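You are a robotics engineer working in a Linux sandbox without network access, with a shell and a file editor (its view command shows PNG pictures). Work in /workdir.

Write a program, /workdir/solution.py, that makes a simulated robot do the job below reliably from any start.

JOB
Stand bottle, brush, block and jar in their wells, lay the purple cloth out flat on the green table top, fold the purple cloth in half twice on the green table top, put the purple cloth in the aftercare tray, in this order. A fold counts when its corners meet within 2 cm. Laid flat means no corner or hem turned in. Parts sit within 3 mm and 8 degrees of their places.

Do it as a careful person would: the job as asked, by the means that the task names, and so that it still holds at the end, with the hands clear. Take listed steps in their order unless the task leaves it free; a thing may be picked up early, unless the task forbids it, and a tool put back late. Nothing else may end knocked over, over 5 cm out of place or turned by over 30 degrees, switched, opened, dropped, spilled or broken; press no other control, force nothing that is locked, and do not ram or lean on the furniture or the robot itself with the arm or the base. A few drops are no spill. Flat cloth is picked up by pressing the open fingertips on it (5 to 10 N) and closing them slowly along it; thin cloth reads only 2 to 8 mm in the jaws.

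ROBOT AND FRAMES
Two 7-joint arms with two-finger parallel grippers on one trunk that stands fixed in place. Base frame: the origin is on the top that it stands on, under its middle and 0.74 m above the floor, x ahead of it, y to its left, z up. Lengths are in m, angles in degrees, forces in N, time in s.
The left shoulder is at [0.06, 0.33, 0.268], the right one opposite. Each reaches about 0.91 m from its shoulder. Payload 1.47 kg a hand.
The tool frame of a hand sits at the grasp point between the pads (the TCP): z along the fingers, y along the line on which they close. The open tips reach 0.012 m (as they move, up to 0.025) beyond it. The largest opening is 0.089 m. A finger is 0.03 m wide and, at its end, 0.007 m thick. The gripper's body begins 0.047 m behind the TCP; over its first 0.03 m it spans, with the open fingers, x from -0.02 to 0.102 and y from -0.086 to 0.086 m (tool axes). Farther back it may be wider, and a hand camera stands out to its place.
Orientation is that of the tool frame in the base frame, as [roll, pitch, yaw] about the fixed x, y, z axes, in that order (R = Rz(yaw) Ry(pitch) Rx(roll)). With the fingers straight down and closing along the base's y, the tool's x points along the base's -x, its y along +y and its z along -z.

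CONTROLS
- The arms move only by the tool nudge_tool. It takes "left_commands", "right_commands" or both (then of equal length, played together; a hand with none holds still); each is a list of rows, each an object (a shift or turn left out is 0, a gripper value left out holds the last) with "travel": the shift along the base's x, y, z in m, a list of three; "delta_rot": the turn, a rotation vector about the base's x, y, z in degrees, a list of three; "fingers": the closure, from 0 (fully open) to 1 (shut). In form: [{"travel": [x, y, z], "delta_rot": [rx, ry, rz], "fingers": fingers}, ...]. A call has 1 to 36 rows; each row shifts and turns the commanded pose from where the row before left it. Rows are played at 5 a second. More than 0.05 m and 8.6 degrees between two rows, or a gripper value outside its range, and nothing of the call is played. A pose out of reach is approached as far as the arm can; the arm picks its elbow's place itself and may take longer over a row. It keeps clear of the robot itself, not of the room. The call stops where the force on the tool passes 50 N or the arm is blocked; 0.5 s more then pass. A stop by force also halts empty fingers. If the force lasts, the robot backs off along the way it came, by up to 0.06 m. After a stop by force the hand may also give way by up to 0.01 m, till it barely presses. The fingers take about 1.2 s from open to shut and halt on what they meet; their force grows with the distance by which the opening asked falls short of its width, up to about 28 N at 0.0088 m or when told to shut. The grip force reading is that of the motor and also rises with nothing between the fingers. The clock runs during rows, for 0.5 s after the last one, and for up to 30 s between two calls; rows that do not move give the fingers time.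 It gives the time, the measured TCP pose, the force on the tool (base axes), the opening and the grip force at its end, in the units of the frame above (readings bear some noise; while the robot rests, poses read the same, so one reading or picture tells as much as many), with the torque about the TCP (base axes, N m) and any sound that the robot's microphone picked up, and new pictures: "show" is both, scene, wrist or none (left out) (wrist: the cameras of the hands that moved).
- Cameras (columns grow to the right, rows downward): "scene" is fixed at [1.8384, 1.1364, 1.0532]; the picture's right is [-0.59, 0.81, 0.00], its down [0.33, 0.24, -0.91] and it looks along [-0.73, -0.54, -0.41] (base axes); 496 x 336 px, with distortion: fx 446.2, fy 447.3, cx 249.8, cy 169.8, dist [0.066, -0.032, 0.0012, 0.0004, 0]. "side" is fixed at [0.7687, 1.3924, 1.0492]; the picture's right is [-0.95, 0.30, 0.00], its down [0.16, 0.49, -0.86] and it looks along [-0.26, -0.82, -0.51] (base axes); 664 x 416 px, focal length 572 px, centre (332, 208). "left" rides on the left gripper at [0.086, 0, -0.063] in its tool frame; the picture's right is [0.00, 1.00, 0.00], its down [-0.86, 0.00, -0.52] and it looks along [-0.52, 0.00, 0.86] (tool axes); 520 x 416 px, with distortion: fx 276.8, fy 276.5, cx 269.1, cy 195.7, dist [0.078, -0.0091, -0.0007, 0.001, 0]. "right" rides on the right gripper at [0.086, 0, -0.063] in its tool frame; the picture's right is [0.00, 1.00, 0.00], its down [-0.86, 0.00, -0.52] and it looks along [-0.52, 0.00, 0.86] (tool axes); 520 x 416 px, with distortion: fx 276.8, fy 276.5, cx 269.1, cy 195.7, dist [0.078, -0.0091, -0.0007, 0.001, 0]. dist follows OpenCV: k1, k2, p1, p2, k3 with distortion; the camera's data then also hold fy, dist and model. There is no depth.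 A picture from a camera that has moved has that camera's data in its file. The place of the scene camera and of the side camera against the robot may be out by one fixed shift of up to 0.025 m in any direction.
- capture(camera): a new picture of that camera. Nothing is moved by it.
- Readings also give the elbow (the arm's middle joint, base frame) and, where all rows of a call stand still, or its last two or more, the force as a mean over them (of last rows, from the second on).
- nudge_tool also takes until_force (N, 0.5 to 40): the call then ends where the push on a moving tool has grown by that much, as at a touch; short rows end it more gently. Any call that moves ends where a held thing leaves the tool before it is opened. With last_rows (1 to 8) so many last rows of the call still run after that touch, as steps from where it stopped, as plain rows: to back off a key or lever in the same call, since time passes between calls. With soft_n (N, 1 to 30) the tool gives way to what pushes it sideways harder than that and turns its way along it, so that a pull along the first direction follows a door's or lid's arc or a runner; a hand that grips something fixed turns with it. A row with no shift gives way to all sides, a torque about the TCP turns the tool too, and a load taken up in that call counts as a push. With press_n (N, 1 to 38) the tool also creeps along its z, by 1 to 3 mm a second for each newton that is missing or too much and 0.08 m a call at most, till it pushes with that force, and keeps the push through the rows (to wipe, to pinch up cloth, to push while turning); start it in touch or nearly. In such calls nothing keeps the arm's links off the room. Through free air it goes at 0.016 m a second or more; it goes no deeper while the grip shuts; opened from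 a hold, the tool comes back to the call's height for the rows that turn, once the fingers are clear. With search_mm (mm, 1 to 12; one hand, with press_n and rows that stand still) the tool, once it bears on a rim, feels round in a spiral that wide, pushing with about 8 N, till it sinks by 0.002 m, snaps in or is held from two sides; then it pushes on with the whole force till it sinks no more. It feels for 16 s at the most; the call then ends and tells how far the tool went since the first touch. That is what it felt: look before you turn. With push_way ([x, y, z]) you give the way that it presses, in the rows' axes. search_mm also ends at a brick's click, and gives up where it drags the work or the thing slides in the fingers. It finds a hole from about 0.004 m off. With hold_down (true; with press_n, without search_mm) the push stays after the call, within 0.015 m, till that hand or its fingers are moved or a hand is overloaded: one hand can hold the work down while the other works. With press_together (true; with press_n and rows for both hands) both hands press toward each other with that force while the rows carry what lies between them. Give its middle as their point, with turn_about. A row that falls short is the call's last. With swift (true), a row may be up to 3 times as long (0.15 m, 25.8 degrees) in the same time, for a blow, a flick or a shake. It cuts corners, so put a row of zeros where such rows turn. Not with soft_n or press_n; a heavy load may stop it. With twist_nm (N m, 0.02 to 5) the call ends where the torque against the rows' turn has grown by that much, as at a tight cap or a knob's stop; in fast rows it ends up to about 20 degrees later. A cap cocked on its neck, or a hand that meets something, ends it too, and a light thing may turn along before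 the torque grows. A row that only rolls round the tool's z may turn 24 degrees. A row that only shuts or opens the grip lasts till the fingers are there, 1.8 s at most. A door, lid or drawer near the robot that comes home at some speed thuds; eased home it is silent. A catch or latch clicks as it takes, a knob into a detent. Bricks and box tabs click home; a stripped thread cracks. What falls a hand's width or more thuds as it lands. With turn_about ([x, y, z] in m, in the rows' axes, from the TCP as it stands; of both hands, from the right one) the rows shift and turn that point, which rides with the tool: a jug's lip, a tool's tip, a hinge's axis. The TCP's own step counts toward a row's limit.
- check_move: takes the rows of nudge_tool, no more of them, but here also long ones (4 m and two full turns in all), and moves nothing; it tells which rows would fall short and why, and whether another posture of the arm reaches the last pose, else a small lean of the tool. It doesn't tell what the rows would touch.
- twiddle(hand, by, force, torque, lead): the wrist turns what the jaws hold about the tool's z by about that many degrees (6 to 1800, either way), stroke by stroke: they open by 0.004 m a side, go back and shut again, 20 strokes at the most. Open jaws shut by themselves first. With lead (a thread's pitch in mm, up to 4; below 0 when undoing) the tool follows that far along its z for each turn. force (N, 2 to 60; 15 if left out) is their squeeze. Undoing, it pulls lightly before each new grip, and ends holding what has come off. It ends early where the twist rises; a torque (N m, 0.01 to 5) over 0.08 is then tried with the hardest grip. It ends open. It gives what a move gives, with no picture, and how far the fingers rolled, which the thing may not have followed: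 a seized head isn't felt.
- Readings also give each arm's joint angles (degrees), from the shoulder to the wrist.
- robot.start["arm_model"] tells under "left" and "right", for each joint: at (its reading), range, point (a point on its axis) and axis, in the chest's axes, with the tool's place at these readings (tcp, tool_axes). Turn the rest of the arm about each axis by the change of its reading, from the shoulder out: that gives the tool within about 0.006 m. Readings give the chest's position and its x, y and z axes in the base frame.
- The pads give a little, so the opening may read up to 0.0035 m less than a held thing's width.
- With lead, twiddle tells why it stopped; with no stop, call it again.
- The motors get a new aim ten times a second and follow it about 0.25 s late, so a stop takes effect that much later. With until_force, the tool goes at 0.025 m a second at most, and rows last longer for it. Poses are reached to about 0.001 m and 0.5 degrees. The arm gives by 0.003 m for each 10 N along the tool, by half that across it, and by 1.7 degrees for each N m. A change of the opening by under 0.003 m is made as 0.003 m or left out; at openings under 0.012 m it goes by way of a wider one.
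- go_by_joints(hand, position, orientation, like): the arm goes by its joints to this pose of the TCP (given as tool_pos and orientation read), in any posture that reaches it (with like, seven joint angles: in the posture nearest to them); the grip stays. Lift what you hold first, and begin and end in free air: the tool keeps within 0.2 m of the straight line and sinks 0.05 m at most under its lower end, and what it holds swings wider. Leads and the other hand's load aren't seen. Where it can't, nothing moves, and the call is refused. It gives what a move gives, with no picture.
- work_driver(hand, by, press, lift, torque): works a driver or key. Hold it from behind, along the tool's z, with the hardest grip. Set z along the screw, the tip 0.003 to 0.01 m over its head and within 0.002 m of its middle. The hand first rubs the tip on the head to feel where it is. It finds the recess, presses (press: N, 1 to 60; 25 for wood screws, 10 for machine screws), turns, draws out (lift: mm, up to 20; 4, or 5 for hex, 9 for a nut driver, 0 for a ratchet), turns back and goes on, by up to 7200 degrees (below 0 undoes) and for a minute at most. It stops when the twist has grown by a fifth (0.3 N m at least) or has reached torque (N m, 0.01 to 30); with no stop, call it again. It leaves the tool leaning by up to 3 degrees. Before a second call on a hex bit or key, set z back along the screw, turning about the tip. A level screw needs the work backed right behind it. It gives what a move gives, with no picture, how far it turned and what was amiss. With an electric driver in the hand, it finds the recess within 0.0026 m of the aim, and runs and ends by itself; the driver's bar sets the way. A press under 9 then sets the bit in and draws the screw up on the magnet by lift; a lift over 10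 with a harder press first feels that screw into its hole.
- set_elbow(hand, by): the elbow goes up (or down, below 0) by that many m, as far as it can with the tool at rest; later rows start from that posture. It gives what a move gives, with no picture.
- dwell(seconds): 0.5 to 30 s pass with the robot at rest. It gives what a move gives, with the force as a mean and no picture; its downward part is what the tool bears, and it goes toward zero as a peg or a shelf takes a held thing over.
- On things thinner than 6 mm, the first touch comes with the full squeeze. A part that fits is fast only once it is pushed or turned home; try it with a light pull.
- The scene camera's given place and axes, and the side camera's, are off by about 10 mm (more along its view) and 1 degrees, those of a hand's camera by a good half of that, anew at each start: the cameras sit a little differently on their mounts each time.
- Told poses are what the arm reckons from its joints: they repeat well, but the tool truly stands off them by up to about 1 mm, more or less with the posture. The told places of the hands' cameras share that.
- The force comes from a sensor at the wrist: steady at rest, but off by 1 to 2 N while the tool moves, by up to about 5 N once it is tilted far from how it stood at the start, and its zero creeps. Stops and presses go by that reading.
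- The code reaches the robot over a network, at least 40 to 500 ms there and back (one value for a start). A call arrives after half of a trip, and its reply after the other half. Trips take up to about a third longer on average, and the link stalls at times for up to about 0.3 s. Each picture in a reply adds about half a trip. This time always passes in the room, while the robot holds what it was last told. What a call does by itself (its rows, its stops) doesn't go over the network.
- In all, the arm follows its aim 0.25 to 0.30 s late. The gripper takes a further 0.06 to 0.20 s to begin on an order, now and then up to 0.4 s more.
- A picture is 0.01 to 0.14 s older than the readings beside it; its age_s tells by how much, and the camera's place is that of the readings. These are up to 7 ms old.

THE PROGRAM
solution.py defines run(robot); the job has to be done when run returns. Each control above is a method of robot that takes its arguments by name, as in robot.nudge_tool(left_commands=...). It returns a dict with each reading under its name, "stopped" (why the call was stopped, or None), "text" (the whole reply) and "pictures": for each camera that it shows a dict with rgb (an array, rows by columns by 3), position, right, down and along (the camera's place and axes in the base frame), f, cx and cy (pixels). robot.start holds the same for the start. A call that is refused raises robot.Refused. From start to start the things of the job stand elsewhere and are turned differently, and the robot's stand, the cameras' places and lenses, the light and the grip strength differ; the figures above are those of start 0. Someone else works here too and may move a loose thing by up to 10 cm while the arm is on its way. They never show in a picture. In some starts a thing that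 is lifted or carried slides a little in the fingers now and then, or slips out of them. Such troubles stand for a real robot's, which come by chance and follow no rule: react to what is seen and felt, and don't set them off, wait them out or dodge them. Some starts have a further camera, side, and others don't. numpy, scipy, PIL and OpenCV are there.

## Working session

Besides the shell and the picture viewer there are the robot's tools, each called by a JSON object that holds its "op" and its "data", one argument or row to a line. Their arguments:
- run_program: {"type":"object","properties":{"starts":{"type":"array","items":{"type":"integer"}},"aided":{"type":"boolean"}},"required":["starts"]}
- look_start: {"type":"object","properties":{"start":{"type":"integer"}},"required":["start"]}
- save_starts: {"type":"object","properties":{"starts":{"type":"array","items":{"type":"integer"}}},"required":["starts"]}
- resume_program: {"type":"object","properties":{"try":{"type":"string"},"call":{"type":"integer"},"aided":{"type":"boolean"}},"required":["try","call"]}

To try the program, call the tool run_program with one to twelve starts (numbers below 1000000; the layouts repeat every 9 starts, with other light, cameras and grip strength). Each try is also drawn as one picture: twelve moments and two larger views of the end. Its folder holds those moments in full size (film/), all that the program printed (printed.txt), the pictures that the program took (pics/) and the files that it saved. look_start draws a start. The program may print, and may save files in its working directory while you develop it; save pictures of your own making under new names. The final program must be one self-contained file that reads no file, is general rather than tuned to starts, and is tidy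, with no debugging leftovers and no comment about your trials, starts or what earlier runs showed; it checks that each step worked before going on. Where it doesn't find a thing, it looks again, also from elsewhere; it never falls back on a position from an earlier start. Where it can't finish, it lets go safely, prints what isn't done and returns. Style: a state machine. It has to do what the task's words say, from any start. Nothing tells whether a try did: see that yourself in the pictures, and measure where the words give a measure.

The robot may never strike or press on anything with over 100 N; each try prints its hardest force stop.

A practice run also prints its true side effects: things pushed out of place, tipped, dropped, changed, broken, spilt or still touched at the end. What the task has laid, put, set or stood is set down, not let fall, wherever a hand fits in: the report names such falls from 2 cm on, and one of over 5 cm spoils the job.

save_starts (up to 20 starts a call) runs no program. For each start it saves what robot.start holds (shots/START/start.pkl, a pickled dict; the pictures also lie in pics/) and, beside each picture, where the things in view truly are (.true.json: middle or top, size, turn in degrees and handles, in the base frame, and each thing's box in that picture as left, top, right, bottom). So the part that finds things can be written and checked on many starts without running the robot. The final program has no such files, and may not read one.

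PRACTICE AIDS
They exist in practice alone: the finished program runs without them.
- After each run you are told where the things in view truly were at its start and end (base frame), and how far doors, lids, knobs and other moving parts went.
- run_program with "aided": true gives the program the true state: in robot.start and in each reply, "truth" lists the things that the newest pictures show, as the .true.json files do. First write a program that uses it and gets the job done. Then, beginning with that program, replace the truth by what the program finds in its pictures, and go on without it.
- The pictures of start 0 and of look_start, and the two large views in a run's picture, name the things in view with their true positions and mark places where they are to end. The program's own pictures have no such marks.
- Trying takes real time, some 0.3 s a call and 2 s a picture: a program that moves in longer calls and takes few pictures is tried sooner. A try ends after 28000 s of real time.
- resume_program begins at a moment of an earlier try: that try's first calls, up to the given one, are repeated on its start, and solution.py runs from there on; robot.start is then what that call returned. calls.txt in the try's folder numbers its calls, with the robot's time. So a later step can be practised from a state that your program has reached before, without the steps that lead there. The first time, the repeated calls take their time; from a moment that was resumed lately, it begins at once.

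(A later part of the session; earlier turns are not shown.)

View /workdir/tmp/m.png

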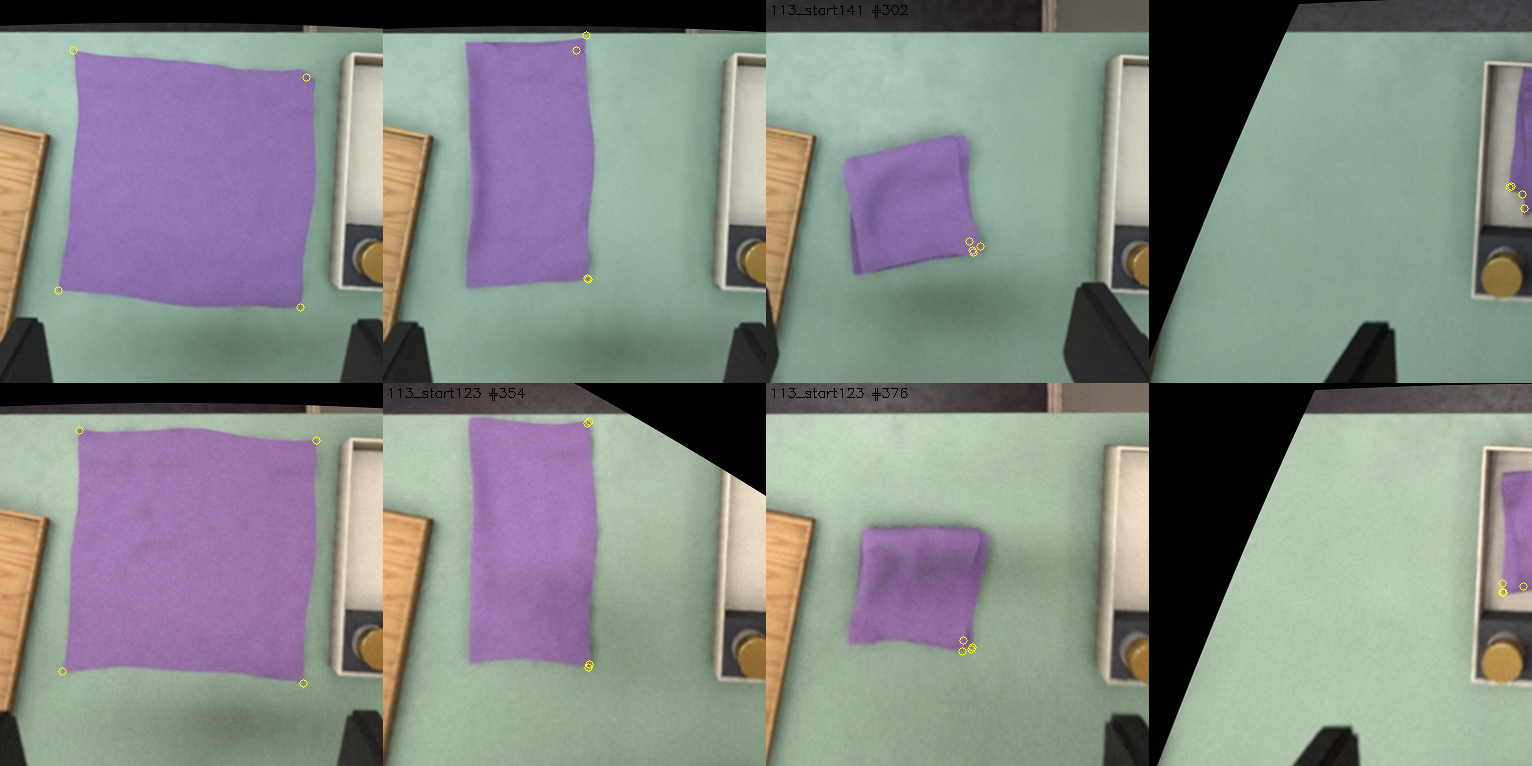

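```bash
cd /workdir; ls src dev; wc -l src/*.py; cat src/m_job.py
```

```text
dev:
b.sh
base0.py
build.py
c.sh
cam0.py
cl.py
clothlib.py
crop.py
curl.py
data.py
drop.py
evalp.py
f1.py
f2.py
fault.py
fm.py
fp.py
g.sh
geo.py
j.sh
kin0.py
last.sh
log.py
looks.py
mont.py
multi.sh
off.py
oh.py
pk.py
prep.py
rec.py
rect.py
rl.py
seat.py
sheet.py
split.py
st.py
sub.py
sum.py
sw.py
sw1.py
t_c1.py
t_c2.py
t_c3.py
t_c4.py
t_c5.py
t_c6.py
t_c7.py
t_d1.py
t_d2.py
t_d3.py
t_d4.py
t_e1.py
t_e2.py
t_f1.py
t_f2.py
t_f3.py
t_f4.py
t_f5.py
t_f6.py
t_g1.py
t_g2.py
t_h1.py
t_k1.py
t_l1.py
t_l2.py
t_m1.py
t_n1.py
t_n2.py
t_n3.py
t_p1.py
t_parts.py
t_s1.py
t_w1.py
tints.py
tm.py
trace.py
truth.py
zoom.py

src:
a_head.py
b_arm.py
c_rig.py
d_view.py
e_shapes.py
f_things.py
g_plan.py
h_cloth.py
i_fold.py
l_scene.py
m_job.py
   137 src/a_head.py
   205 src/b_arm.py
   362 src/c_rig.py
   129 src/d_view.py
   232 src/e_shapes.py
   231 src/f_things.py
   181 src/g_plan.py
   127 src/h_cloth.py
   214 src/i_fold.py
   134 src/l_scene.py
   460 src/m_job.py
  2412 total
# ---------------------------------------------------------------- the job

class State(enum.Enum):
    SURVEY = enum.auto()
    FIND_PARTS = enum.auto()
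    REACH_PART = enum.auto()
    GRIP_PART = enum.auto()
    CARRY_PART = enum.auto()
    SEAT_PART = enum.auto()
    CHECK_PART = enum.auto()
    PUT_BACK_PART = enum.auto()
    SET_DOWN_PART = enum.auto()
    FIND_CLOTH = enum.auto()
    MAKE_ROOM = enum.auto()
    DRAW_CLOTH = enum.auto()
    LAY_FLAT = enum.auto()
    PULL_BACK = enum.auto()
    FOLD_ONCE = enum.auto()
    FOLD_TWICE = enum.auto()
    STOW_CLOTH = enum.auto()
    CHECK_TRAY = enum.auto()
    SHIFT_CLOTH = enum.auto()
    LET_GO = enum.auto()
    FINISH = enum.auto()
    DONE = enum.auto()


CLOTH_STEPS = ("lay the cloth flat", "fold it once", "fold it a second time", "put it in the aftercare tray")
FLAT, STRIP, PACKET, STOWED = range(1, 5)


class Job:
    """The state machine.  Each state's method does its step and returns the next state."""

    MOST_VISITS = {State.FIND_CLOTH: 80, State.DRAW_CLOTH: 12, State.LAY_FLAT: 16, State.PULL_BACK: 16,
                   State.FOLD_ONCE: 6, State.FOLD_TWICE: 8, State.STOW_CLOTH: 6, State.SHIFT_CLOTH: 10}
    MOST_TROUBLES = 7

    def __init__(self, robot):
        self.rig, self.scene = Rig(robot), Scene()
        self.visits, self.troubles = collections.Counter(), collections.Counter()
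        self.views, self.failed_picks = [], []
        self.transfer = self.gripped = self.cloth = self.expected = self.shift = None
        self.trailing = np.array([0, 1.0, 0])
        self.steps_done, self.missed_pinches, self.eased = 0, 0, False

    def run(self):
        state = State.SURVEY
        while state is not State.DONE:
            state = self.step(state)

    def step(self, state):
        self.visits[state] += 1
        if self.visits[state] > self.MOST_VISITS.get(state, 30):
            return State.FINISH
        try:
            return getattr(self, state.name.lower())()
        except (Trouble, self.rig.robot.Refused) as trouble:
            print(f"{state.name}: {trouble}")
            return self.after_trouble(state)

    def after_trouble(self, state):
        self.troubles[state, self.part] += 1
        if state is State.FINISH:
            return State.DONE
        if state is State.GRIP_PART:
            self.failed_picks.append(self.transfer.pick)
        if state in (State.CARRY_PART, State.SEAT_PART) and self.holds_part():
            return State.PUT_BACK_PART
        return State.FINISH if self.troubles[state, self.part] > self.MOST_TROUBLES else State.LET_GO

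    def let_go(self):
        """Free the hands, then look afresh at what is to be done."""
        self.rig.let_go()
        if not (self.scene.tray and self.scene.board):
            return State.SURVEY
        return State.FIND_PARTS if self.part else State.FIND_CLOTH

    def finish(self):
        """Say what, if anything, is not done, and leave the hands empty and clear."""
        undone = [f"stand the {part.name} in its well" for part in PARTS if part not in self.scene.seated]
        undone += CLOTH_STEPS[self.steps_done:]
        print("Not done: " + ", ".join(undone) + "." if undone else "The job is done.")
        self.rig.let_go()
        return State.DONE

    @property
    def part(self):
        return next((part for part in PARTS if part not in self.scene.seated), None)

    def holds_part(self):
        return abs(self.rig.opening("right") - self.transfer.width) < 0.005

    # ------------------------------------------------------------ looking round

    def survey(self):
        """Look at the table from several sides, to find the trays and the cameras' true places."""
        rig, scene = self.rig, self.scene
        aside = ((0, 0), (0.03, -0.07), (-0.03, 0.05))[self.troubles[State.SURVEY, self.part] % 3]
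        for hand, thing, point in (("left", WoodenTray, (0.32, 0.2)), ("right", Tray, (0.32, -0.27))):
            views = [rig.look_at(hand, np.add(point, aside), 0.42, (0, 30, -30, 60, -60)),
                     rig.look_at(hand, np.add(point, aside), 0.34)]
            pose = calibrate_on(views, thing)
            if not pose:
                raise Trouble(f"the {hand} camera's pictures of the tray do not agree")
            if thing is Tray:
                scene.tray = pose
            else:
                scene.board = pose
        scene.update_wells(views)
        self.views = views
        return State.FIND_PARTS if scene.find_parts(views) or scene.seated else State.REACH_PART

    def see_tray(self):
        """A picture of the aftercare tray from its far side, where no part hides another."""
        rig, scene = self.rig, self.scene
        for _ in range(3):
            before = scene.tray
            view = rig.look_at("right", before.apply((-0.04, 0, 0)), 0.3, (180, 200, 160), (0, -12, 12),
                               scene.obstacles())
            if not scene.update_tray([view]):
                scene.update_tray([rig.look_at("right", (0.33, -0.3), 0.42)])
            elif np.linalg.norm(scene.tray.p - before.p) < 0.03:
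                return view
        raise Trouble("the aftercare tray is not to be seen")

    def find_parts(self):
        """See which parts stand in their wells, and look for the others from more and more places."""
        rig, scene = self.rig, self.scene
        self.views = views = [self.see_tray()]
        scene.update_wells(views)
        missing = [part for part in PARTS if part not in scene.seated]
        for point, height, yaws in (((0.36, -0.2), 0.4, (180, 210, 150)), ((0.33, -0.23), 0.36, (270, 240, 90)),
                                    ((0.4, -0.08), 0.36, (180, 150, 210)), ((0.25, -0.12), 0.36, (240, 210, 180))):
            if missing:
                views.append(rig.look_at("right", point, height, yaws))
                scene.update_board(views)
                missing = scene.find_parts(views)
        if self.part in missing:
            raise Trouble(f"the {self.part.name} is not to be seen")
        return State.REACH_PART if self.part else State.FIND_CLOTH

    # ------------------------------------------------------------ the parts

    def reach_part(self):
        """Hover over the part and make sure that it still stands there."""
        rig, scene, part = self.rig, self.scene, self.part
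        before = scene.loose[part]
        plan = plan_transfer(rig, part, before, part.seat(scene.tray), scene.obstacles(part), self.failed_picks)
        rig.travel("right", plan.hover, [plan.pick, *plan.way, plan.place, plan.place.raised(0.1)],
                   0.08, scene.obstacles(), plan.posture)
        now = scene.find_part([rig.look("right")] + ([] if plan.into_well else self.views), part)
        if not now:
            raise Trouble(f"the {part.name} is not where it was")
        shift = part.middle(now) - part.middle(before)
        if np.linalg.norm(shift) > 0.005 or abs(now.R[:, 2] @ before.R[:, 2]) < 0.99:
            return State.REACH_PART
        self.transfer = replace(plan, pick=plan.pick.shifted(shift))
        return State.GRIP_PART

    def grip_part(self):
        rig, part, plan = self.rig, self.part, self.transfer
        rig.move({"right": [plan.hover]}, openings={"right": plan.width + 0.016}, rest=2)
        if rig.move({"right": [plan.pick]}, 0.025, rest=1, until_force=6):
            raise Trouble(f"the fingers met something on the way to the {part.name}")
        rig.grip({"right": plan.width - 0.012}, steps=3)
        if not self.holds_part():
            raise Trouble(f"the fingers did not close on the {part.name}")
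        if plan.into_well:
            view = self.scene.of_held(rig.look("right"), part)
            held = foot_in_view(view, part, view.tool @ plan.grasp.inverse())
            self.transfer = replace(plan, grasp=held.inverse() @ view.tool)
            self.gripped = pose_in_hand(view, part, self.transfer.grasp.inverse())
        del self.scene.loose[part]
        return State.CARRY_PART

    def carry_part(self):
        rig, plan = self.rig, self.transfer
        rig.move({"right": plan.way[:1]}, 0.1)
        rig.move({"right": [*plan.way[1:], plan.place.raised(0.032)]}, 0.15, rest=2)
        return State.SEAT_PART if plan.into_well else State.SET_DOWN_PART

    def seat_part(self):
        """Line the part up with its well by a picture that shows both, and lower it in."""
        rig, scene, part, plan = self.rig, self.scene, self.part, self.transfer
        if not self.holds_part():
            raise Trouble(f"the {part.name} has slipped out")
        view = rig.look("right")
        slide = pose_in_hand(scene.of_held(view, part), part, self.gripped) @ self.gripped.inverse()
        held = slide @ plan.grasp.inverse()
        print('slide', held.p - plan.grasp.inverse().p, held.turn_to(plan.grasp.inverse()))
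        if np.linalg.norm(held.apply(part.corners) - plan.grasp.local(part.corners), axis=1).max() < 0.003:
            held = plan.grasp.inverse()
        held = foot_in_view(scene.of_held(view, part), part, view.tool @ held)
        if not scene.update_tray([view], [held.apply(part.corners)]):
            raise Trouble("the tray is not where it was")
        seat = scene.well_in_view(view, part, held)
        spin = bearing(held.R[:, 0]) if part.round else bearing(seat.R[:, 0])
        upright = turn(UP, wrap(spin - bearing(held.R[:, 0]), 180) + bearing(held.R[:, 0]))
        place = Pose(seat.p, upright) @ held.inverse() @ view.tool
        place = Pose(place.p + rig.aim["right"].p - view.tool.p, place.R)
        print('step', place.p - rig.aim['right'].p, rig.aim['right'].turn_to(place))
        rig.move({"right": [place.raised(0.028)]}, 0.05, rest=1)
        rig.move({"right": [place.raised(-0.004)]}, 0.02, until_force=5)
        if rig.pose("right").p[2] > place.p[2] + 0.006:
            rig.play({"right": [{}] * 5}, press_n=6, search_mm=4, push_way=[0, 0, -1])
        if rig.pose("right").p[2] > place.p[2] + 0.012:
            rig.move({"right": [place.raised(0.032)]}, 0.05, rest=2)
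            raise Trouble(f"the {part.name} does not go into its well")
        rig.grip({"right": plan.width + 0.008})
        rig.move({"right": [rig.aim["right"].raised(0.07)]}, 0.1, rest=1)
        return State.CHECK_PART

    def check_part(self):
        scene, part = self.scene, self.part
        views = [self.rig.look("right")]
        body = part.seat(scene.tray).apply(part.corners)
        if not (scene.update_tray(views, [body]) and scene.sits_in_well(views, part)):
            return State.FIND_PARTS
        scene.seated.add(part)
        return State.REACH_PART if self.part in scene.loose else State.FIND_PARTS

    def put_back_part(self):
        """Set the held part down where it came from, so that the hand is free to look round."""
        rig, plan = self.rig, self.transfer
        way = [rig.aim["right"], *plan.way[::-1]]
        nearest = 1 + int(np.argmin([np.linalg.norm(pose.p - way[0].p) for pose in way[1:]]))
        rig.move({"right": way[nearest:]}, 0.1)
        self.transfer = replace(plan, place=plan.pick)
        return State.SET_DOWN_PART

    def set_down_part(self):
        rig, plan = self.rig, self.transfer
        rig.move({"right": [plan.place.raised(-0.006)]}, 0.025, until_force=3)
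        rig.grip({"right": plan.width + 0.012}, steps=3)
        rig.withdraw({"right": 0.09 * UP})
        return State.FIND_PARTS

    # ------------------------------------------------------------ the cloth

    def park(self, hand):
        place = np.array([0.4, 0.26 if hand == "left" else -0.41, 0.22])
        if np.linalg.norm(self.rig.aim[hand].p - place) > 0.02:
            self.rig.travel(hand, Pose(place, hand_axes(180)), obstacles=self.scene.obstacles())

    def see_cloth(self, z=0.002):
        """Get the whole cloth into one picture, looking where it should be and then elsewhere."""
        rig, scene = self.rig, self.scene
        places = [scene.board.p if self.expected is None else self.expected, (0.36, -0.13), (0.34, 0.2), (0.33, -0.3)]
        for attempt in range(7):
            if not places:
                break
            place = places.pop(0)
            hand, other = HANDS if place[1] > 0.05 else HANDS[::-1]
            self.park(other)
            view = rig.look_at(hand, (np.clip(place[0], 0.3, 0.42), place[1]), 0.39 + 0.015 * attempt,
                               obstacles=scene.obstacles())
            self.cloth = cloth = Patch.seen_in(view, z)
            if cloth and not len(cloth.cut):
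                self.expected = cloth.middle
                return view
            if cloth:
                places.insert(0, cloth.middle + 0.025 * unit(cloth.cut.mean(0) - cloth.middle))
        raise Trouble("the cloth is not to be seen")

    def find_cloth(self):
        """See how the cloth lies, and so what is to be done with it next."""
        scene = self.scene
        view = self.see_cloth()
        cloth, half = self.cloth, CLOTH_SIDE / 2
        scene.update_edge([view])
        scene.update_board([view])
        if view.camera is self.rig.cameras["right"] and not scene.update_tray([view]):
            self.see_tray()
        print('cloth', cloth.corners[:, :2].round(4).tolist(), cloth.sides, round(cloth.area / CLOTH_SIDE ** 2, 3))
        if self.steps_done >= PACKET and scene.in_compartment(cloth.middle[None], 0.0):
            return State.CHECK_TRAY
        play = 0.004 * np.clip(1 + self.visits[State.LAY_FLAT], 2, 4)
        if cloth.is_rectangle(CLOTH_SIDE, CLOTH_SIDE, play) and cloth.middle[1] < 0.05:
            self.steps_done = FLAT
            return State.FOLD_ONCE
        if self.steps_done in (FLAT, STRIP) and cloth.is_rectangle(CLOTH_SIDE, half, 0.014):
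            self.steps_done = STRIP
            self.shift = shift_to_edge(cloth, CLOTH_SIDE, scene.edge, STRIP_OVERHANG)
            return State.SHIFT_CLOTH if self.shift else State.FOLD_TWICE
        if self.steps_done in (STRIP, PACKET) and cloth.is_rectangle(half, half, 0.016):
            self.steps_done = PACKET
            self.shift = shift_to_edge(cloth, half, scene.edge, PACKET_OVERHANG)
            return State.SHIFT_CLOTH if self.shift else State.STOW_CLOTH
        self.steps_done = 0
        if cloth.middle[1] > 0.05:
            return State.MAKE_ROOM
        if cloth.outline[:, 0].max() > scene.edge - 0.004 and pulling_bars(cloth, cloth.near_side):
            return State.PULL_BACK
        return State.LAY_FLAT if cloth.hems(self.trailing) and self.missed_pinches < 3 else State.DRAW_CLOTH

    def make_room(self):
        """Where the trays stand too close for the cloth, ease the wooden one aside."""
        rig, scene = self.rig, self.scene
        if self.eased or flat_spot(scene.obstacles(), scene.edge)[1] > 0.012:
            return State.DRAW_CLOTH
        board = Pose(scene.board.p, turn(UP, wrap(bearing(scene.board.R[:, 0]), 180)))
        along, depth = easing_push(board, scene.tray, scene.edge)
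        print('push', along, depth)
        R, touch = hand_axes(bearing(board.R[:, 0]) + 180), -WoodenTray.size[1] / 2 - 0.014
        way = [tips_at(board.apply((along, touch + y, z)), R) for y, z in
               ((-0.011, 0.05), (-0.011, 0.005), (depth, 0.005), (depth - 0.012, 0.005), (depth - 0.012, 0.06))]
        self.park("right")
        rig.travel("left", way[0], way[1:], 0.0, scene.obstacles())
        rig.move({"left": way[1:2]}, 0.05, rest=3)
        self.eased = True
        rig.move({"left": way[2:3]}, 0.025, until_force=12)
        rig.move({"left": [rig.aim["left"].shifted(pose.p - way[2].p) for pose in way[3:]]}, 0.08)
        return State.FIND_CLOTH

    def draw_cloth(self):
        """Pinch the middle of the cloth's right edge and draw it out onto the free table."""
        rig, scene = self.rig, self.scene
        spot, _ = flat_spot(scene.obstacles(), scene.edge)
        left = np.array([0, 1.0, 0])
        way = drawing_way(self.cloth, spot, scene)
        self.park("right")
        rig.travel("left", way[0], way[1:], EDGE_PINCH, scene.obstacles())
        rig.pinch(["left"], left)
        rig.move({"left": way[1:]}, 0.1, rest=2)
        rig.stroke(["left"], 0.032, -left, 5, press_n=3)
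        rig.withdraw({"left": 0.06 * UP})
        self.expected, self.trailing, self.missed_pinches = spot.p, left, 0
        return State.FIND_CLOTH

    def lay_flat(self):
        """Take the cloth by two corners, let it hang, and sweep it out till that hem hangs over the table's edge.

        The sweep is brisk, so that the lower corners trail and cannot tuck themselves under.
        A cloth that is still bunched up could slide off the edge, and is only swept out on the table.
        """
        rig, scene = self.rig, self.scene
        spot, _ = flat_spot(scene.obstacles(), scene.edge)
        plans = laying_plans(self.cloth, self.trailing, 0.008 * self.missed_pinches, spot)
        try:
            paths = rig.bring_both(HEM_PINCH, scene.obstacles(), plans)
        except OutOfReach:
            return State.DRAW_CLOTH
        inward = unit(sum(path[2].p - path[1].p for path in paths.values()) * (1, 1, 0))
        rig.move({hand: path[1:2] for hand, path in paths.items()}, rest=1)
        self.missed_pinches += 1
        rig.pinch(HANDS, inward)
        self.missed_pinches = 0
        rig.carry({hand: path[2:7] for hand, path in paths.items()})
        spread = self.cloth.area > 0.62 * CLOTH_SIDE ** 2 and all(map(rig.holds, HANDS))
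        sweeps = {hand: (path[6:] if spread else shortened(path[6:]))[1:] for hand, path in paths.items()}
        rig.carry(sweeps, 0.5, swift=True)
        rig.stroke(HANDS, 0.05, spot.R[:, 0], 4)
        rig.withdraw(dict.fromkeys(HANDS, (0.01, 0, 0.06)))
        self.expected, self.trailing = spot.apply((0.03, 0, 0)), -spot.R[:, 0]
        return State.FIND_CLOTH

    def pull_back(self):
        """Press on the near corners and slide the cloth back onto the table, which smooths its far hem."""
        rig, scene = self.rig, self.scene
        spot, _ = flat_spot(scene.obstacles(), scene.edge)
        plans = (ways_to_hold(pulling_bars(self.cloth, spot, inset)) for inset in (0, 0.006, 0.015, 0.03))
        paths = rig.bring_both(0.003, scene.obstacles(), plans)
        rig.move({hand: path[1:2] for hand, path in paths.items()}, 0.12, rest=1)
        rig.move({hand: path[2:3] for hand, path in paths.items()}, 0.04, rest=1)
        rig.slide({hand: path[3] for hand, path in paths.items()})
        self.expected = spot.p
        return State.FIND_CLOTH

    def fold_once(self):
        """Lift the flat cloth by its middle line, so that its halves meet, and sweep them out together."""
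        rig, scene, corners = self.rig, self.scene, self.cloth.corners
        near, far = corners[[0, 3]].mean(0), corners[[1, 2]].mean(0)
        crease = np.array([scene.edge - 0.012 - CLOTH_SIDE / 2, self.cloth.middle[1] + 0.105, 0])
        bars = halving_bars(near, far, crease)
        paths = rig.bring_both(HEM_PINCH, scene.obstacles(), [ways_to_hold(bars, HANDS)])
        rig.move({hand: [path[1].raised(0.07)] for hand, path in paths.items()}, rest=2)
        rig.move({hand: [path[1].shifted(self.centring(hand, near, far))] for hand, path in paths.items()}, 0.1, rest=1)
        rig.pinch(HANDS)
        rig.carry({hand: path[2:5] for hand, path in paths.items()})
        rig.carry({hand: path[5:] for hand, path in paths.items()}, 0.5, swift=True)
        rig.stroke(HANDS, 0.03, np.array([0, 1.0, 0]), 3)
        rig.withdraw(dict.fromkeys(HANDS, (0, 0.02, 0.05)), 0.06)
        return State.FIND_CLOTH

    def centring(self, hand, near, far):
        """The shift that brings a hand over the cloth's middle line, by a close look at the end that it hovers over."""
        view = self.rig.look(hand)
        share = 0.1 if view.tool.p[0] < (near[0] + far[0]) / 2 else 0.9
        line, cloth = Pose(near + share * (far - near), turn(UP, bearing(far - near))), Patch.seen_in(view)
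        offset = cloth.off_middle(line) if cloth else None
        print('centring', hand, line.p, offset)
        return (offset or 0.0) * line.R[:, 1]

    def fold_twice(self):
        """Scoop up the strip's end where it overhangs the table, and turn it over like a page."""
        rig, scene, corners = self.rig, self.scene, self.cloth.corners
        length = min(self.cloth.sides[0], CLOTH_SIDE - BLUR) * unit(corners[1] - corners[0])
        moves = {hand: page_turn(hand, near + length + (0, 0.014 * side, 0), near + (0, 0.009 * side - 0.002, 0),
                                 scene.edge)
                 for hand, near, side in (("right", corners[0], 1), ("left", corners[3], -1))}
        rig.bring_both(0.003, scene.obstacles(), [[{hand: sum(parts, []) for hand, parts in moves.items()}]])
        come, shut, arc, away = ({hand: parts[k] for hand, parts in moves.items()} for k in range(4))
        rig.scoop(come, shut)
        rig.carry(arc)
        if not all(map(rig.holds, HANDS)):
            self.steps_done = 0
        rig.stroke(HANDS, 0.05, np.array([-1.0, 0, 0]), 5)
        rig.move({hand: path[1:] for hand, path in away.items()}, 0.08)
        return State.FIND_CLOTH

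    def stow_cloth(self):
        """Scoop up the packet by its crease and lay it into the tray's compartment."""
        rig, scene = self.rig, self.scene
        come, shut, way, away = stowing_way(self.cloth, scene.edge, scene.tray)
        rig.travel("right", come[0], come[1:] + shut + way + away, MAX_OPENING, scene.obstacles())
        rig.scoop({"right": come}, {"right": shut})
        rig.carry({"right": way}, 0.06)
        rig.stroke(["right"], 0.02, -scene.tray.R[:, 1], 3)
        rig.withdraw({"right": 0.1 * UP}, 0.06)
        self.expected = scene.tray.apply((Tray.compartment_x, 0, 0))
        return State.CHECK_TRAY

    def check_tray(self):
        """See that the folded cloth lies within its compartment, and the parts still in their wells."""
        scene = self.scene
        scene.update_wells([self.see_tray()])
        self.see_cloth(Tray.floor + 0.004)
        cloth, half = self.cloth, CLOTH_SIDE / 2
        print('cloth', cloth.corners[:, :2].round(4).tolist(), cloth.sides, round(cloth.area / CLOTH_SIDE ** 2, 3))
        if not scene.in_compartment(cloth.middle[None], 0.0):
            return State.FIND_CLOTH
        if not cloth.is_rectangle(half, half, 0.025):
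            self.steps_done = 0
            return State.FIND_CLOTH
        if not scene.in_compartment(cloth.outline, 0.004):
            goal = scene.tray.apply((Tray.compartment_x, 0, 0))
            lead = 0.02 * unit(goal - cloth.middle)
            self.shift = [Pose(point + lead, scene.tray.R) for point in (cloth.middle, goal)]
            return State.SHIFT_CLOTH
        self.steps_done = STOWED
        return State.FIND_PARTS if self.part else State.FINISH

    def shift_cloth(self):
        """Press spread fingertips on the folded cloth, and slide it to where it is wanted."""
        rig, obstacles, opening = self.rig, self.scene.obstacles(), 0.07
        start, goal = self.shift
        stages = (start.raised(0.06), start.raised(0.02), goal.raised(0.005))
        ways = [[tips_at(pose.p, pose.R @ hand_axes(yaw)) for pose in stages] for yaw in (180, 0, 270, 90)]
        way = max(ways, key=lambda way: min(hand_clearance(way, opening, obstacles), 0.01))
        self.park("left")
        rig.travel("right", way[0], way[1:], opening, obstacles)
        rig.move({"right": way[1:2]}, 0.05, rest=1)
        rig.slide({"right": way[2]})
        self.expected = self.cloth.middle + goal.p - start.p
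        return State.FIND_CLOTH


def run(robot):
    Job(robot).run()
```

```bash
cd /workdir; cat src/a_head.py src/g_plan.py src/h_cloth.py
```

```text
"""Stand four parts in their wells, lay the cloth flat, fold it twice and put it in the tray.

The job is a state machine (class Job).  Every state looks with the hand cameras,
acts, and names the next state; a step is left only after a picture has confirmed it.
Lengths are in metres, angles in degrees, positions in the robot's base frame.
"""
import collections
import copy
import enum
import itertools
from dataclasses import dataclass, field, replace

import cv2
import numpy as np
from scipy import ndimage, optimize
from scipy.spatial.transform import Rotation

UP = np.array([0.0, 0.0, 1.0])
HANDS = ("left", "right")

# The fixed room.
TABLE_X = (-0.17, 0.54)
TABLE_Y = (-0.52, 0.375)
BACK_WALL_X = -0.185
SIDE_WALL_Y = -0.53
MAST_RADIUS = 0.07
COLUMN_RADIUS = 0.048

# The gripper.
MAX_OPENING = 0.0888
TIP = 0.0255


class Trouble(Exception):
    """A step did not go as planned; the state machine decides what follows."""


class OutOfReach(Trouble):
    """The hands cannot get at the thing as it lies."""


# ---------------------------------------------------------------- geometry

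def turn(axis, degrees):
    return Rotation.from_rotvec(np.asarray(axis, float) * degrees, degrees=True).as_matrix()


def heading(degrees):
    return np.array([np.cos(np.radians(degrees)), np.sin(np.radians(degrees)), 0.0])


def bearing(vector):
    return float(np.degrees(np.arctan2(vector[1], vector[0])))


def wrap(degrees, period=360.0):
    return (degrees + period / 2) % period - period / 2


def unit(vector):
    return vector / np.maximum(np.linalg.norm(vector, axis=-1, keepdims=True), 1e-12)


def rating(entry):
    return entry[0]


def at_height(point, z):
    return np.array([point[0], point[1], z], float)


def hand_axes(yaw, tilt=0.0):
    """Fingers down.  The camera faces along `yaw`; `tilt` leans the wrist the same way."""
    return turn(UP, yaw) @ turn((0, 1, 0), tilt) @ np.diag([-1.0, 1.0, -1.0])


@dataclass(frozen=True, eq=False)
class Pose:
    p: np.ndarray
    R: np.ndarray

    def shifted(self, by):
        return Pose(self.p + by, self.R)

    def raised(self, dz):
        return self.shifted(dz * UP)

    def nudged(self, by):
        """Shifted by by[:3] and turned by by[3:], both in its own axes."""
        return self @ Pose(by[:3], turn(by[3:], 1))

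    def apply(self, points):
        return np.asarray(points) @ self.R.T + self.p

    def local(self, points):
        return (np.asarray(points) - self.p) @ self.R

    def __matmul__(self, other):
        return Pose(self.apply(other.p), self.R @ other.R)

    def inverse(self):
        return Pose(-self.p @ self.R, self.R.T)

    def turn_to(self, other):
        return Rotation.from_matrix(other.R @ self.R.T).as_rotvec(degrees=True)

    def toward(self, other, share):
        return Pose(self.p + share * (other.p - self.p), turn(self.turn_to(other), share) @ self.R)


def sample_path(poses, step=0.02, step_turn=6.0):
    """The poses after the first on a polyline, at most a step apart."""
    samples = []
    for a, b in zip(poses, poses[1:]):
        size = max(np.linalg.norm(b.p - a.p) / step, np.linalg.norm(a.turn_to(b)) / step_turn)
        count = max(1, int(np.ceil(size)))
        samples += [a.toward(b, (k + 1) / count) for k in range(count)]
    return samples


@dataclass(frozen=True, eq=False)
class Box:
    """An obstacle: a box with rounded upright edges, standing on the origin of its pose."""
    pose: Pose
    size: tuple
    rounding: float = 0.0

    def distance(self, points):
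        half = np.array(self.size) / 2
        over = np.abs(self.pose.local(points) - half[2] * UP) - half
        flat = over[..., :2] + self.rounding
        side = (np.linalg.norm(np.maximum(flat, 0), axis=-1) + np.minimum(flat.max(-1), 0)
                - self.rounding)
        both = np.stack([side, over[..., 2]], -1)
        return np.linalg.norm(np.maximum(both, 0), axis=-1) + np.minimum(both.max(-1), 0)


# ---------------------------------------------------------------- planning a part's transfer

@dataclass(frozen=True, eq=False)
class Transfer:
    """How the right hand takes a part from `pick` to `place`."""
    pick: Pose
    place: Pose
    grasp: Pose
    width: float
    into_well: bool
    way: list = field(default_factory=list)
    posture: np.ndarray = None

    @property
    def hover(self):
        return self.pick.raised(max(0.065, 0.115 - self.pick.p[2]))


def pad_point(width):
    return (tip_reach(width) - 0.008) * UP


def grasp_on(part, yaw, tilt):
    """The hand's pose on an upright part, in the part's frame, and the part's width there."""
    R = hand_axes(yaw, tilt)
    width = part.size[1] if abs(R[1, 1]) > 0.5 else part.size[0]
    lowest, pad = (finger_points(width) @ R.T)[:, 2].min(), R @ pad_point(width)
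    return Pose(np.array([-pad[0], -pad[1], part.grip_from - lowest]), R), width


def carrying_way(start, end, grasp, part, width, obstacles):
    """Waypoints from above one place to above another: low where there is room, else over the top."""
    def raised_to(pose, foot_z):
        return pose.raised(foot_z - (pose @ grasp.inverse()).apply(part.corners)[:, 2].min())

    def room(way):
        poses = sample_path(way)
        load = np.vstack([(pose @ grasp.inverse()).apply(part.corners) for pose in poses])
        return min([hand_clearance(poses, width, obstacles)] + [b.distance(load).min() for b in obstacles])

    first, last = raised_to(start, 0.04), raised_to(end, 0.04)
    enough = min(0.01, room([first, first]) - 0.001, room([last, last]) - 0.001)
    middle = first.toward(last, 0.5)
    ways = [[first, last]] + [[first, middle.shifted(reach * heading(angle)), last]
                              for reach in (0.05, 0.1) for angle in range(0, 360, 45)]
    over = [raised_to(start, 0.095), raised_to(end, 0.095)]
    return next((way for way in ways if room(way) > enough), [first, *over, last])


def stands(pose):
    return pose.R[2, 2] > 0.98


def gap_round(pose, opening, obstacles):
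    return hand_clearance([pose, pose.raised(0.03)], opening, obstacles)


def seating_options(part, pose, goal, obstacles):
    """Transfers of a standing part into its well, each with its cost."""
    if part.round:
        facings = [Pose(pose.p, turn(UP, spin) @ goal.R) for spin in (0, -20, 20, -45, 45, -70, 70, -90, 90)]
    else:
        facings = [pose, pose @ Pose(0 * UP, turn(UP, 180))]
    for yaw, tilt in itertools.product(range(0, 360, 15 if part.round else 90), (0, -15, 15, -30, 30, 42)):
        grasp, width = grasp_on(part, yaw, tilt)
        place_gap = gap_round(goal @ grasp, width + 0.008, obstacles)
        for facing in facings if place_gap > 0.002 else ():
            pick_gap = gap_round(facing @ grasp, width + 0.016, obstacles)
            if pick_gap > 0.002:
                cost = (abs(tilt + 3) / 30 + np.linalg.norm(facing.turn_to(goal)) / 120 + abs(wrap(yaw - 240)) / 400
                        + 60 * max(0, 0.014 - pick_gap) + 150 * max(0, 0.012 - place_gap))
                yield cost, Transfer(facing @ grasp, goal @ grasp, grasp, width, True)


def grips_on(part, pose):
    """Hand poses that shut on the part, in whatever attitude it is, along a level line; with its width there."""
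    axis = pose.R[:, 2]
    if not part.round:
        lines = list(zip(pose.R.T, part.size))
    elif stands(pose):
        lines = [(heading(angle), part.size[0]) for angle in range(0, 180, 30)]
    else:
        lines = [(unit(np.cross(axis, UP)), part.size[0]), (axis, part.size[2])]
    for (line, width), side, tilt, along in itertools.product(
            lines, (1, -1), (0, 25, -25, 48, 56), (0, 0.012, -0.012)):
        if abs(line[2]) < 0.6:
            y = side * line
            z = turn(y, tilt) @ unit(y * y[2] - UP)
            R = np.column_stack([np.cross(y, z), y, z])
            pick = Pose(part.middle(pose) + along * np.cross(y, np.cross(axis, y)) - R @ pad_point(width), R)
            yield pick.raised(max(0, 0.002 - pick.apply(finger_points(width))[:, 2].min())), width


def tipped(R, axis, to):
    """The axes R, turned the shortest way so that `axis` comes to point along `to`."""
    return Rotation.align_vectors([to], [axis])[0].as_matrix() @ R


def resting_places(part, pose, spot):
    """Poses on the table at the spot, with their costs: upright, or else lying with its top turned from the arm."""
    def resting(R):
        middle = R @ (part.size[2] / 2 * UP)
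        return Pose(spot - at_height(middle, (part.corners @ R.T)[:, 2].min()), R)

    upright = tipped(pose.R, pose.R[:, 2], UP)
    yield from ((0, resting(turn(UP, yaw) @ upright)) for yaw in range(0, 360, 30))
    if not part.round:
        yield from ((0, resting(turn(UP, yaw) @ tipped(pose.R, pose.R[:, 2], -UP))) for yaw in range(0, 360, 30))
    if not stands(pose):
        across = pose.R[:, np.abs(pose.R[2, :2]).argmin()]
        level = tipped(pose.R, across, unit(across * (1, 1, 0)))
        level = tipped(level, level[:, 2], unit(level[:, 2] * (1, 1, 0)))
        for angle in range(-90, 91, 30):
            yield 4 + abs(angle) / 30, resting(turn(UP, 20 + angle - bearing(level[:, 2])) @ level)


def staging_options(part, pose, obstacles):
    """Transfers of a part that has fallen, or stands hemmed in, to a free spot on the table."""
    spots = block_points(np.arange(0.26, 0.47, 0.02), np.arange(-0.26, 0.01, 0.02), (0,))
    room = np.min([box.distance(spots) for box in obstacles], 0)
    spot = spots[(np.minimum(room, 0.1) - 0.2 * np.linalg.norm(spots - (0.38, -0.14, 0), axis=1)).argmax()]
    goals = list(resting_places(part, pose, spot))
    for pick, width in grips_on(part, pose):
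        shutting = [hand_clearance([pick], width + play, obstacles) + 0.002 for play in (0.008, 0.001)]
        pick_gap = min(gap_round(pick, min(width + 0.016, MAX_OPENING), obstacles), *shutting)
        grasp = pose.inverse() @ pick
        off_centre = np.linalg.norm(pick.apply(pad_point(width)) - part.middle(pose))
        for cost, goal in goals if pick_gap > 0.001 else ():
            place = goal @ grasp
            if place.R[2, 2] < -0.5 and abs(place.R[2, 1]) < 0.3 and place.apply(finger_points(width))[:, 2].min() > 0:
                place_gap = gap_round(place, width + 0.012, obstacles)
                if place_gap > 0.003:
                    yield (cost + 40 * off_centre + 20 * width + np.linalg.norm(pick.turn_to(place)) / 120
                           + 100 * max(0, 0.008 - pick_gap) + 60 * max(0, 0.015 - place_gap),
                           Transfer(pick, place, grasp, width, False))


def plan_transfer(rig, part, pose, goal, obstacles, failed):
    """Choose a grasp and an arm posture that take the part to its well or, failing that, to a better place.

    Grasps like the `failed` ones come last.
    """
    def like_failed(pick):
        return sum(np.linalg.norm(pick.p - old.p) < 0.02 and np.linalg.norm(pick.turn_to(old)) < 25 for old in failed)

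    seating = seating_options(part, pose, goal, obstacles) if stands(pose) else ()
    for options in (seating, staging_options(part, pose, obstacles)):
        plan = choose_transfer(rig, part, [(cost + 2 * like_failed(o.pick), o) for cost, o in options], obstacles)
        if plan:
            return plan
    raise Trouble(f"no clear way to move the {part.name}")


def choose_transfer(rig, part, options, obstacles):
    """The cheapest option that the arm can carry out with a margin."""
    arm, known, best = rig.arms["right"], {}, (np.inf, None)

    def margin_at(pose):
        key = (*pose.p.round(3), *pose.R.round(1).ravel())
        if key not in known:
            known[key] = np.max(arm.margin(arm.postures(pose, 60)), initial=-1.0)
        return known[key]

    for cost, option in sorted(options, key=rating):
        if cost > best[0] - 0.3:
            break
        if any(cost + tightness(margin_at(pose)) > best[0] - 0.3 for pose in (option.place, option.pick)):
            continue
        way = carrying_way(option.pick, option.place, option.grasp, part, option.width, obstacles)
        above = option.hover.raised(max(0, rig.HIGH - option.hover.p[2]))
        posture, margin = rig.best_posture(
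            "right", [above, option.pick, *way, option.place, option.place.raised(0.1)])
        if cost + tightness(margin) < best[0]:
            best = cost + tightness(margin), replace(option, way=way, posture=posture)
    return best[1]


def tightness(margin):
    return np.inf if margin < 0.002 else 100 * max(0.0, 0.025 - margin)


# ---------------------------------------------------------------- the cloth's outline

CLOTH_SIDE = 0.277
BLUR = 0.004  # what the rounding of its corners in a picture takes off a side


@dataclass(frozen=True, eq=False)
class Patch:
    """The cloth as one picture shows it."""
    outline: np.ndarray  # on the table, counterclockwise, 2 mm a point
    cut: np.ndarray  # the points where it runs out of sight

    @staticmethod
    def seen_in(view, z=0.002):
        purple = cv2.morphologyEx((view.labels == PURPLE).astype(np.uint8), cv2.MORPH_OPEN, np.ones((3, 3)))
        mask = cv2.dilate(purple, np.ones((5, 5))) & (view.tint[..., 1] > 0.22)
        mask = cv2.resize(cv2.GaussianBlur(mask * 255.0, (0, 0), 0.7), None, fx=2, fy=2) > 110
        contours = cv2.findContours(mask.astype(np.uint8), cv2.RETR_EXTERNAL, cv2.CHAIN_APPROX_NONE)[0]
        for contour in sorted(contours, key=cv2.contourArea, reverse=True)[:3]:
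            pixels = contour[:, 0] / 2 - 0.25
            ring = view.on_plane(np.vstack([pixels, pixels[:1]]), z) * (1, 1, 0)
            area = cv2.contourArea(ring[:, :2].astype(np.float32), oriented=True)
            if abs(area) > 0.003 and over_table(ring).mean() > 0.3:
                near = pixels[:, None] + block_points((-4, 4), (-4, 4), (0,))[:, :2]
                cut = ring[:-1][(view.label_at(near) == HIDDEN).any(1)]
                ring = ndimage.gaussian_filter1d(ring[::int(np.sign(area))], 1.5, axis=0, mode="wrap")
                run = np.r_[0, np.cumsum(np.linalg.norm(np.diff(ring, axis=0), axis=1))]
                outline = np.stack([np.interp(np.arange(0, run[-1], 0.002), run, axis) for axis in ring.T], 1)
                return Patch(outline, cut)
        return None

    @property
    def area(self):
        return cv2.contourArea(self.outline[:, :2].astype(np.float32))

    @property
    def middle(self):
        return (self.outline.min(0) + self.outline.max(0)) / 2

    @property
    def angle(self):
        return wrap(cv2.minAreaRect(self.outline[:, :2].astype(np.float32))[2], 90)

    @property
    def near_side(self):
        """The middle of the near side of the tightest rectangle round it, facing the far one."""
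        R = turn(UP, self.angle)
        low, high = (self.outline @ R).min(0), (self.outline @ R).max(0)
        return Pose(R @ (low[0], (low[1] + high[1]) / 2, 0), R)

    @property
    def far_side(self):
        """The middle of its far side, with the axes of near_side."""
        near = self.near_side
        local = near.local(self.outline)
        middle = local[(np.abs(local[:, 1]) < 0.03) & (local[:, 0] > local[:, 0].mean())]
        return near @ Pose(np.array([np.median(middle[:, 0]), 0, 0]), np.eye(3))

    @property
    def corners(self):
        """The outermost points toward the near right, far right, far left and near left."""
        diagonals = np.array([heading(self.angle + k) for k in (-135, -45, 45, 135)])
        return self.outline[(self.outline @ diagonals.T).argmax(0)]

    @property
    def sides(self):
        """The lengths of the right, far, left and near side."""
        return np.linalg.norm(np.roll(self.corners, -1, 0) - self.corners, axis=1)

    def covers(self, points):
        """How far inside the outline each point lies."""
        ring = self.outline[:, :2].astype(np.float32)
        return np.array([cv2.pointPolygonTest(ring, (float(x), float(y)), True) for x, y, _ in points])

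    def onto(self, point):
        """The point if it lies on the cloth, else the nearest one that lies well on it."""
        steps = np.arange(-0.05, 0.051, 0.0025)
        points = point + block_points(steps, steps, (0,))
        costs = np.linalg.norm(points - point, axis=1) + 3 * np.maximum(0.009 - self.covers(points), 0)
        return point if self.covers([point])[0] > 0.002 else points[costs.argmin()]

    def off_middle(self, pose):
        """How far to the left of the pose the middle between the side hems lies, or None if they don't both show."""
        local = pose.local(self.outline)
        band = local[np.abs(local[:, 0]) < 0.012, 1]
        print('band', band.size and (band.min(), band.max()))
        return (band.min() + band.max()) / 2 if band.size and abs(np.ptp(band) - CLOTH_SIDE) < 0.012 else None

    def is_rectangle(self, length, width, tolerance):
        """Whether it is an even rectangle of that length along x and that width, with all its corners."""
        corners = self.corners
        diagonals = np.linalg.norm(corners[:2] - corners[2:], axis=1)
        quad = cv2.contourArea(corners[:, :2].astype(np.float32))
        length, width = length - BLUR, width - BLUR
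        return (np.abs(self.sides - (length, width, length, width)).max() < tolerance
                and np.abs(diagonals - np.hypot(length, width)).max() < 1.3 * tolerance
                and abs(self.area - quad) < tolerance * (length + width) / 2)

    def hems(self, facing):
        """Pairs of corners with a whole side of the cloth between them, as (flaw, corner, corner).

        The flaw is the smaller, the cleaner a side is and the more it looks along `facing`.
        Going from the first corner to the second, the cloth lies on the right.
        """
        ring = self.outline
        back, ahead = unit(np.roll(ring, 10, 0) - ring), unit(np.roll(ring, -10, 0) - ring)
        sharp = np.sum(back * ahead, 1) - 2 * (np.cross(ahead, back)[:, 2] < 0)
        tips = np.flatnonzero((sharp == ndimage.maximum_filter1d(sharp, 17, mode="wrap")) & (sharp > -0.65))
        found = []
        for i, j in itertools.permutations(tips, 2):
            edge = np.roll(ring, -i, 0)[:(j - i) % len(ring) + 1]
            length, inward = np.linalg.norm(ring[j] - ring[i]), np.cross(UP, unit(ring[j] - ring[i]))
            flaw = (abs(length - CLOTH_SIDE) + 0.5 * np.abs((edge - ring[i]) @ inward).max()
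                    + 0.015 * (abs(sharp[i]) + abs(sharp[j])) + 0.008 * (1 + inward @ facing))
            if flaw < 0.09 and 0.17 < length < CLOTH_SIDE + 0.015:
                found.append((flaw, ring[j], ring[i]))
        print('hems', [(round(f, 3), a[:2].round(3).tolist(), b[:2].round(3).tolist()) for f, a, b in sorted(found, key=rating)[:3]])
        return sorted(found, key=rating)[:3]


class TableEdge:
    """The middle of the table's far edge, which runs along the y axis of its pose."""

    @staticmethod
    def outline(view, pose):
        strip = rectangle(0.05, 0.21, 0)[[0, 1, 3, 2]] - (0.05, 0, 0)
        return samples_within(visible_samples(view, pose, strip, (1, 1, 1), PURPLE), (-0.001, -0.2, -1), (1, 0.2, 1))
```

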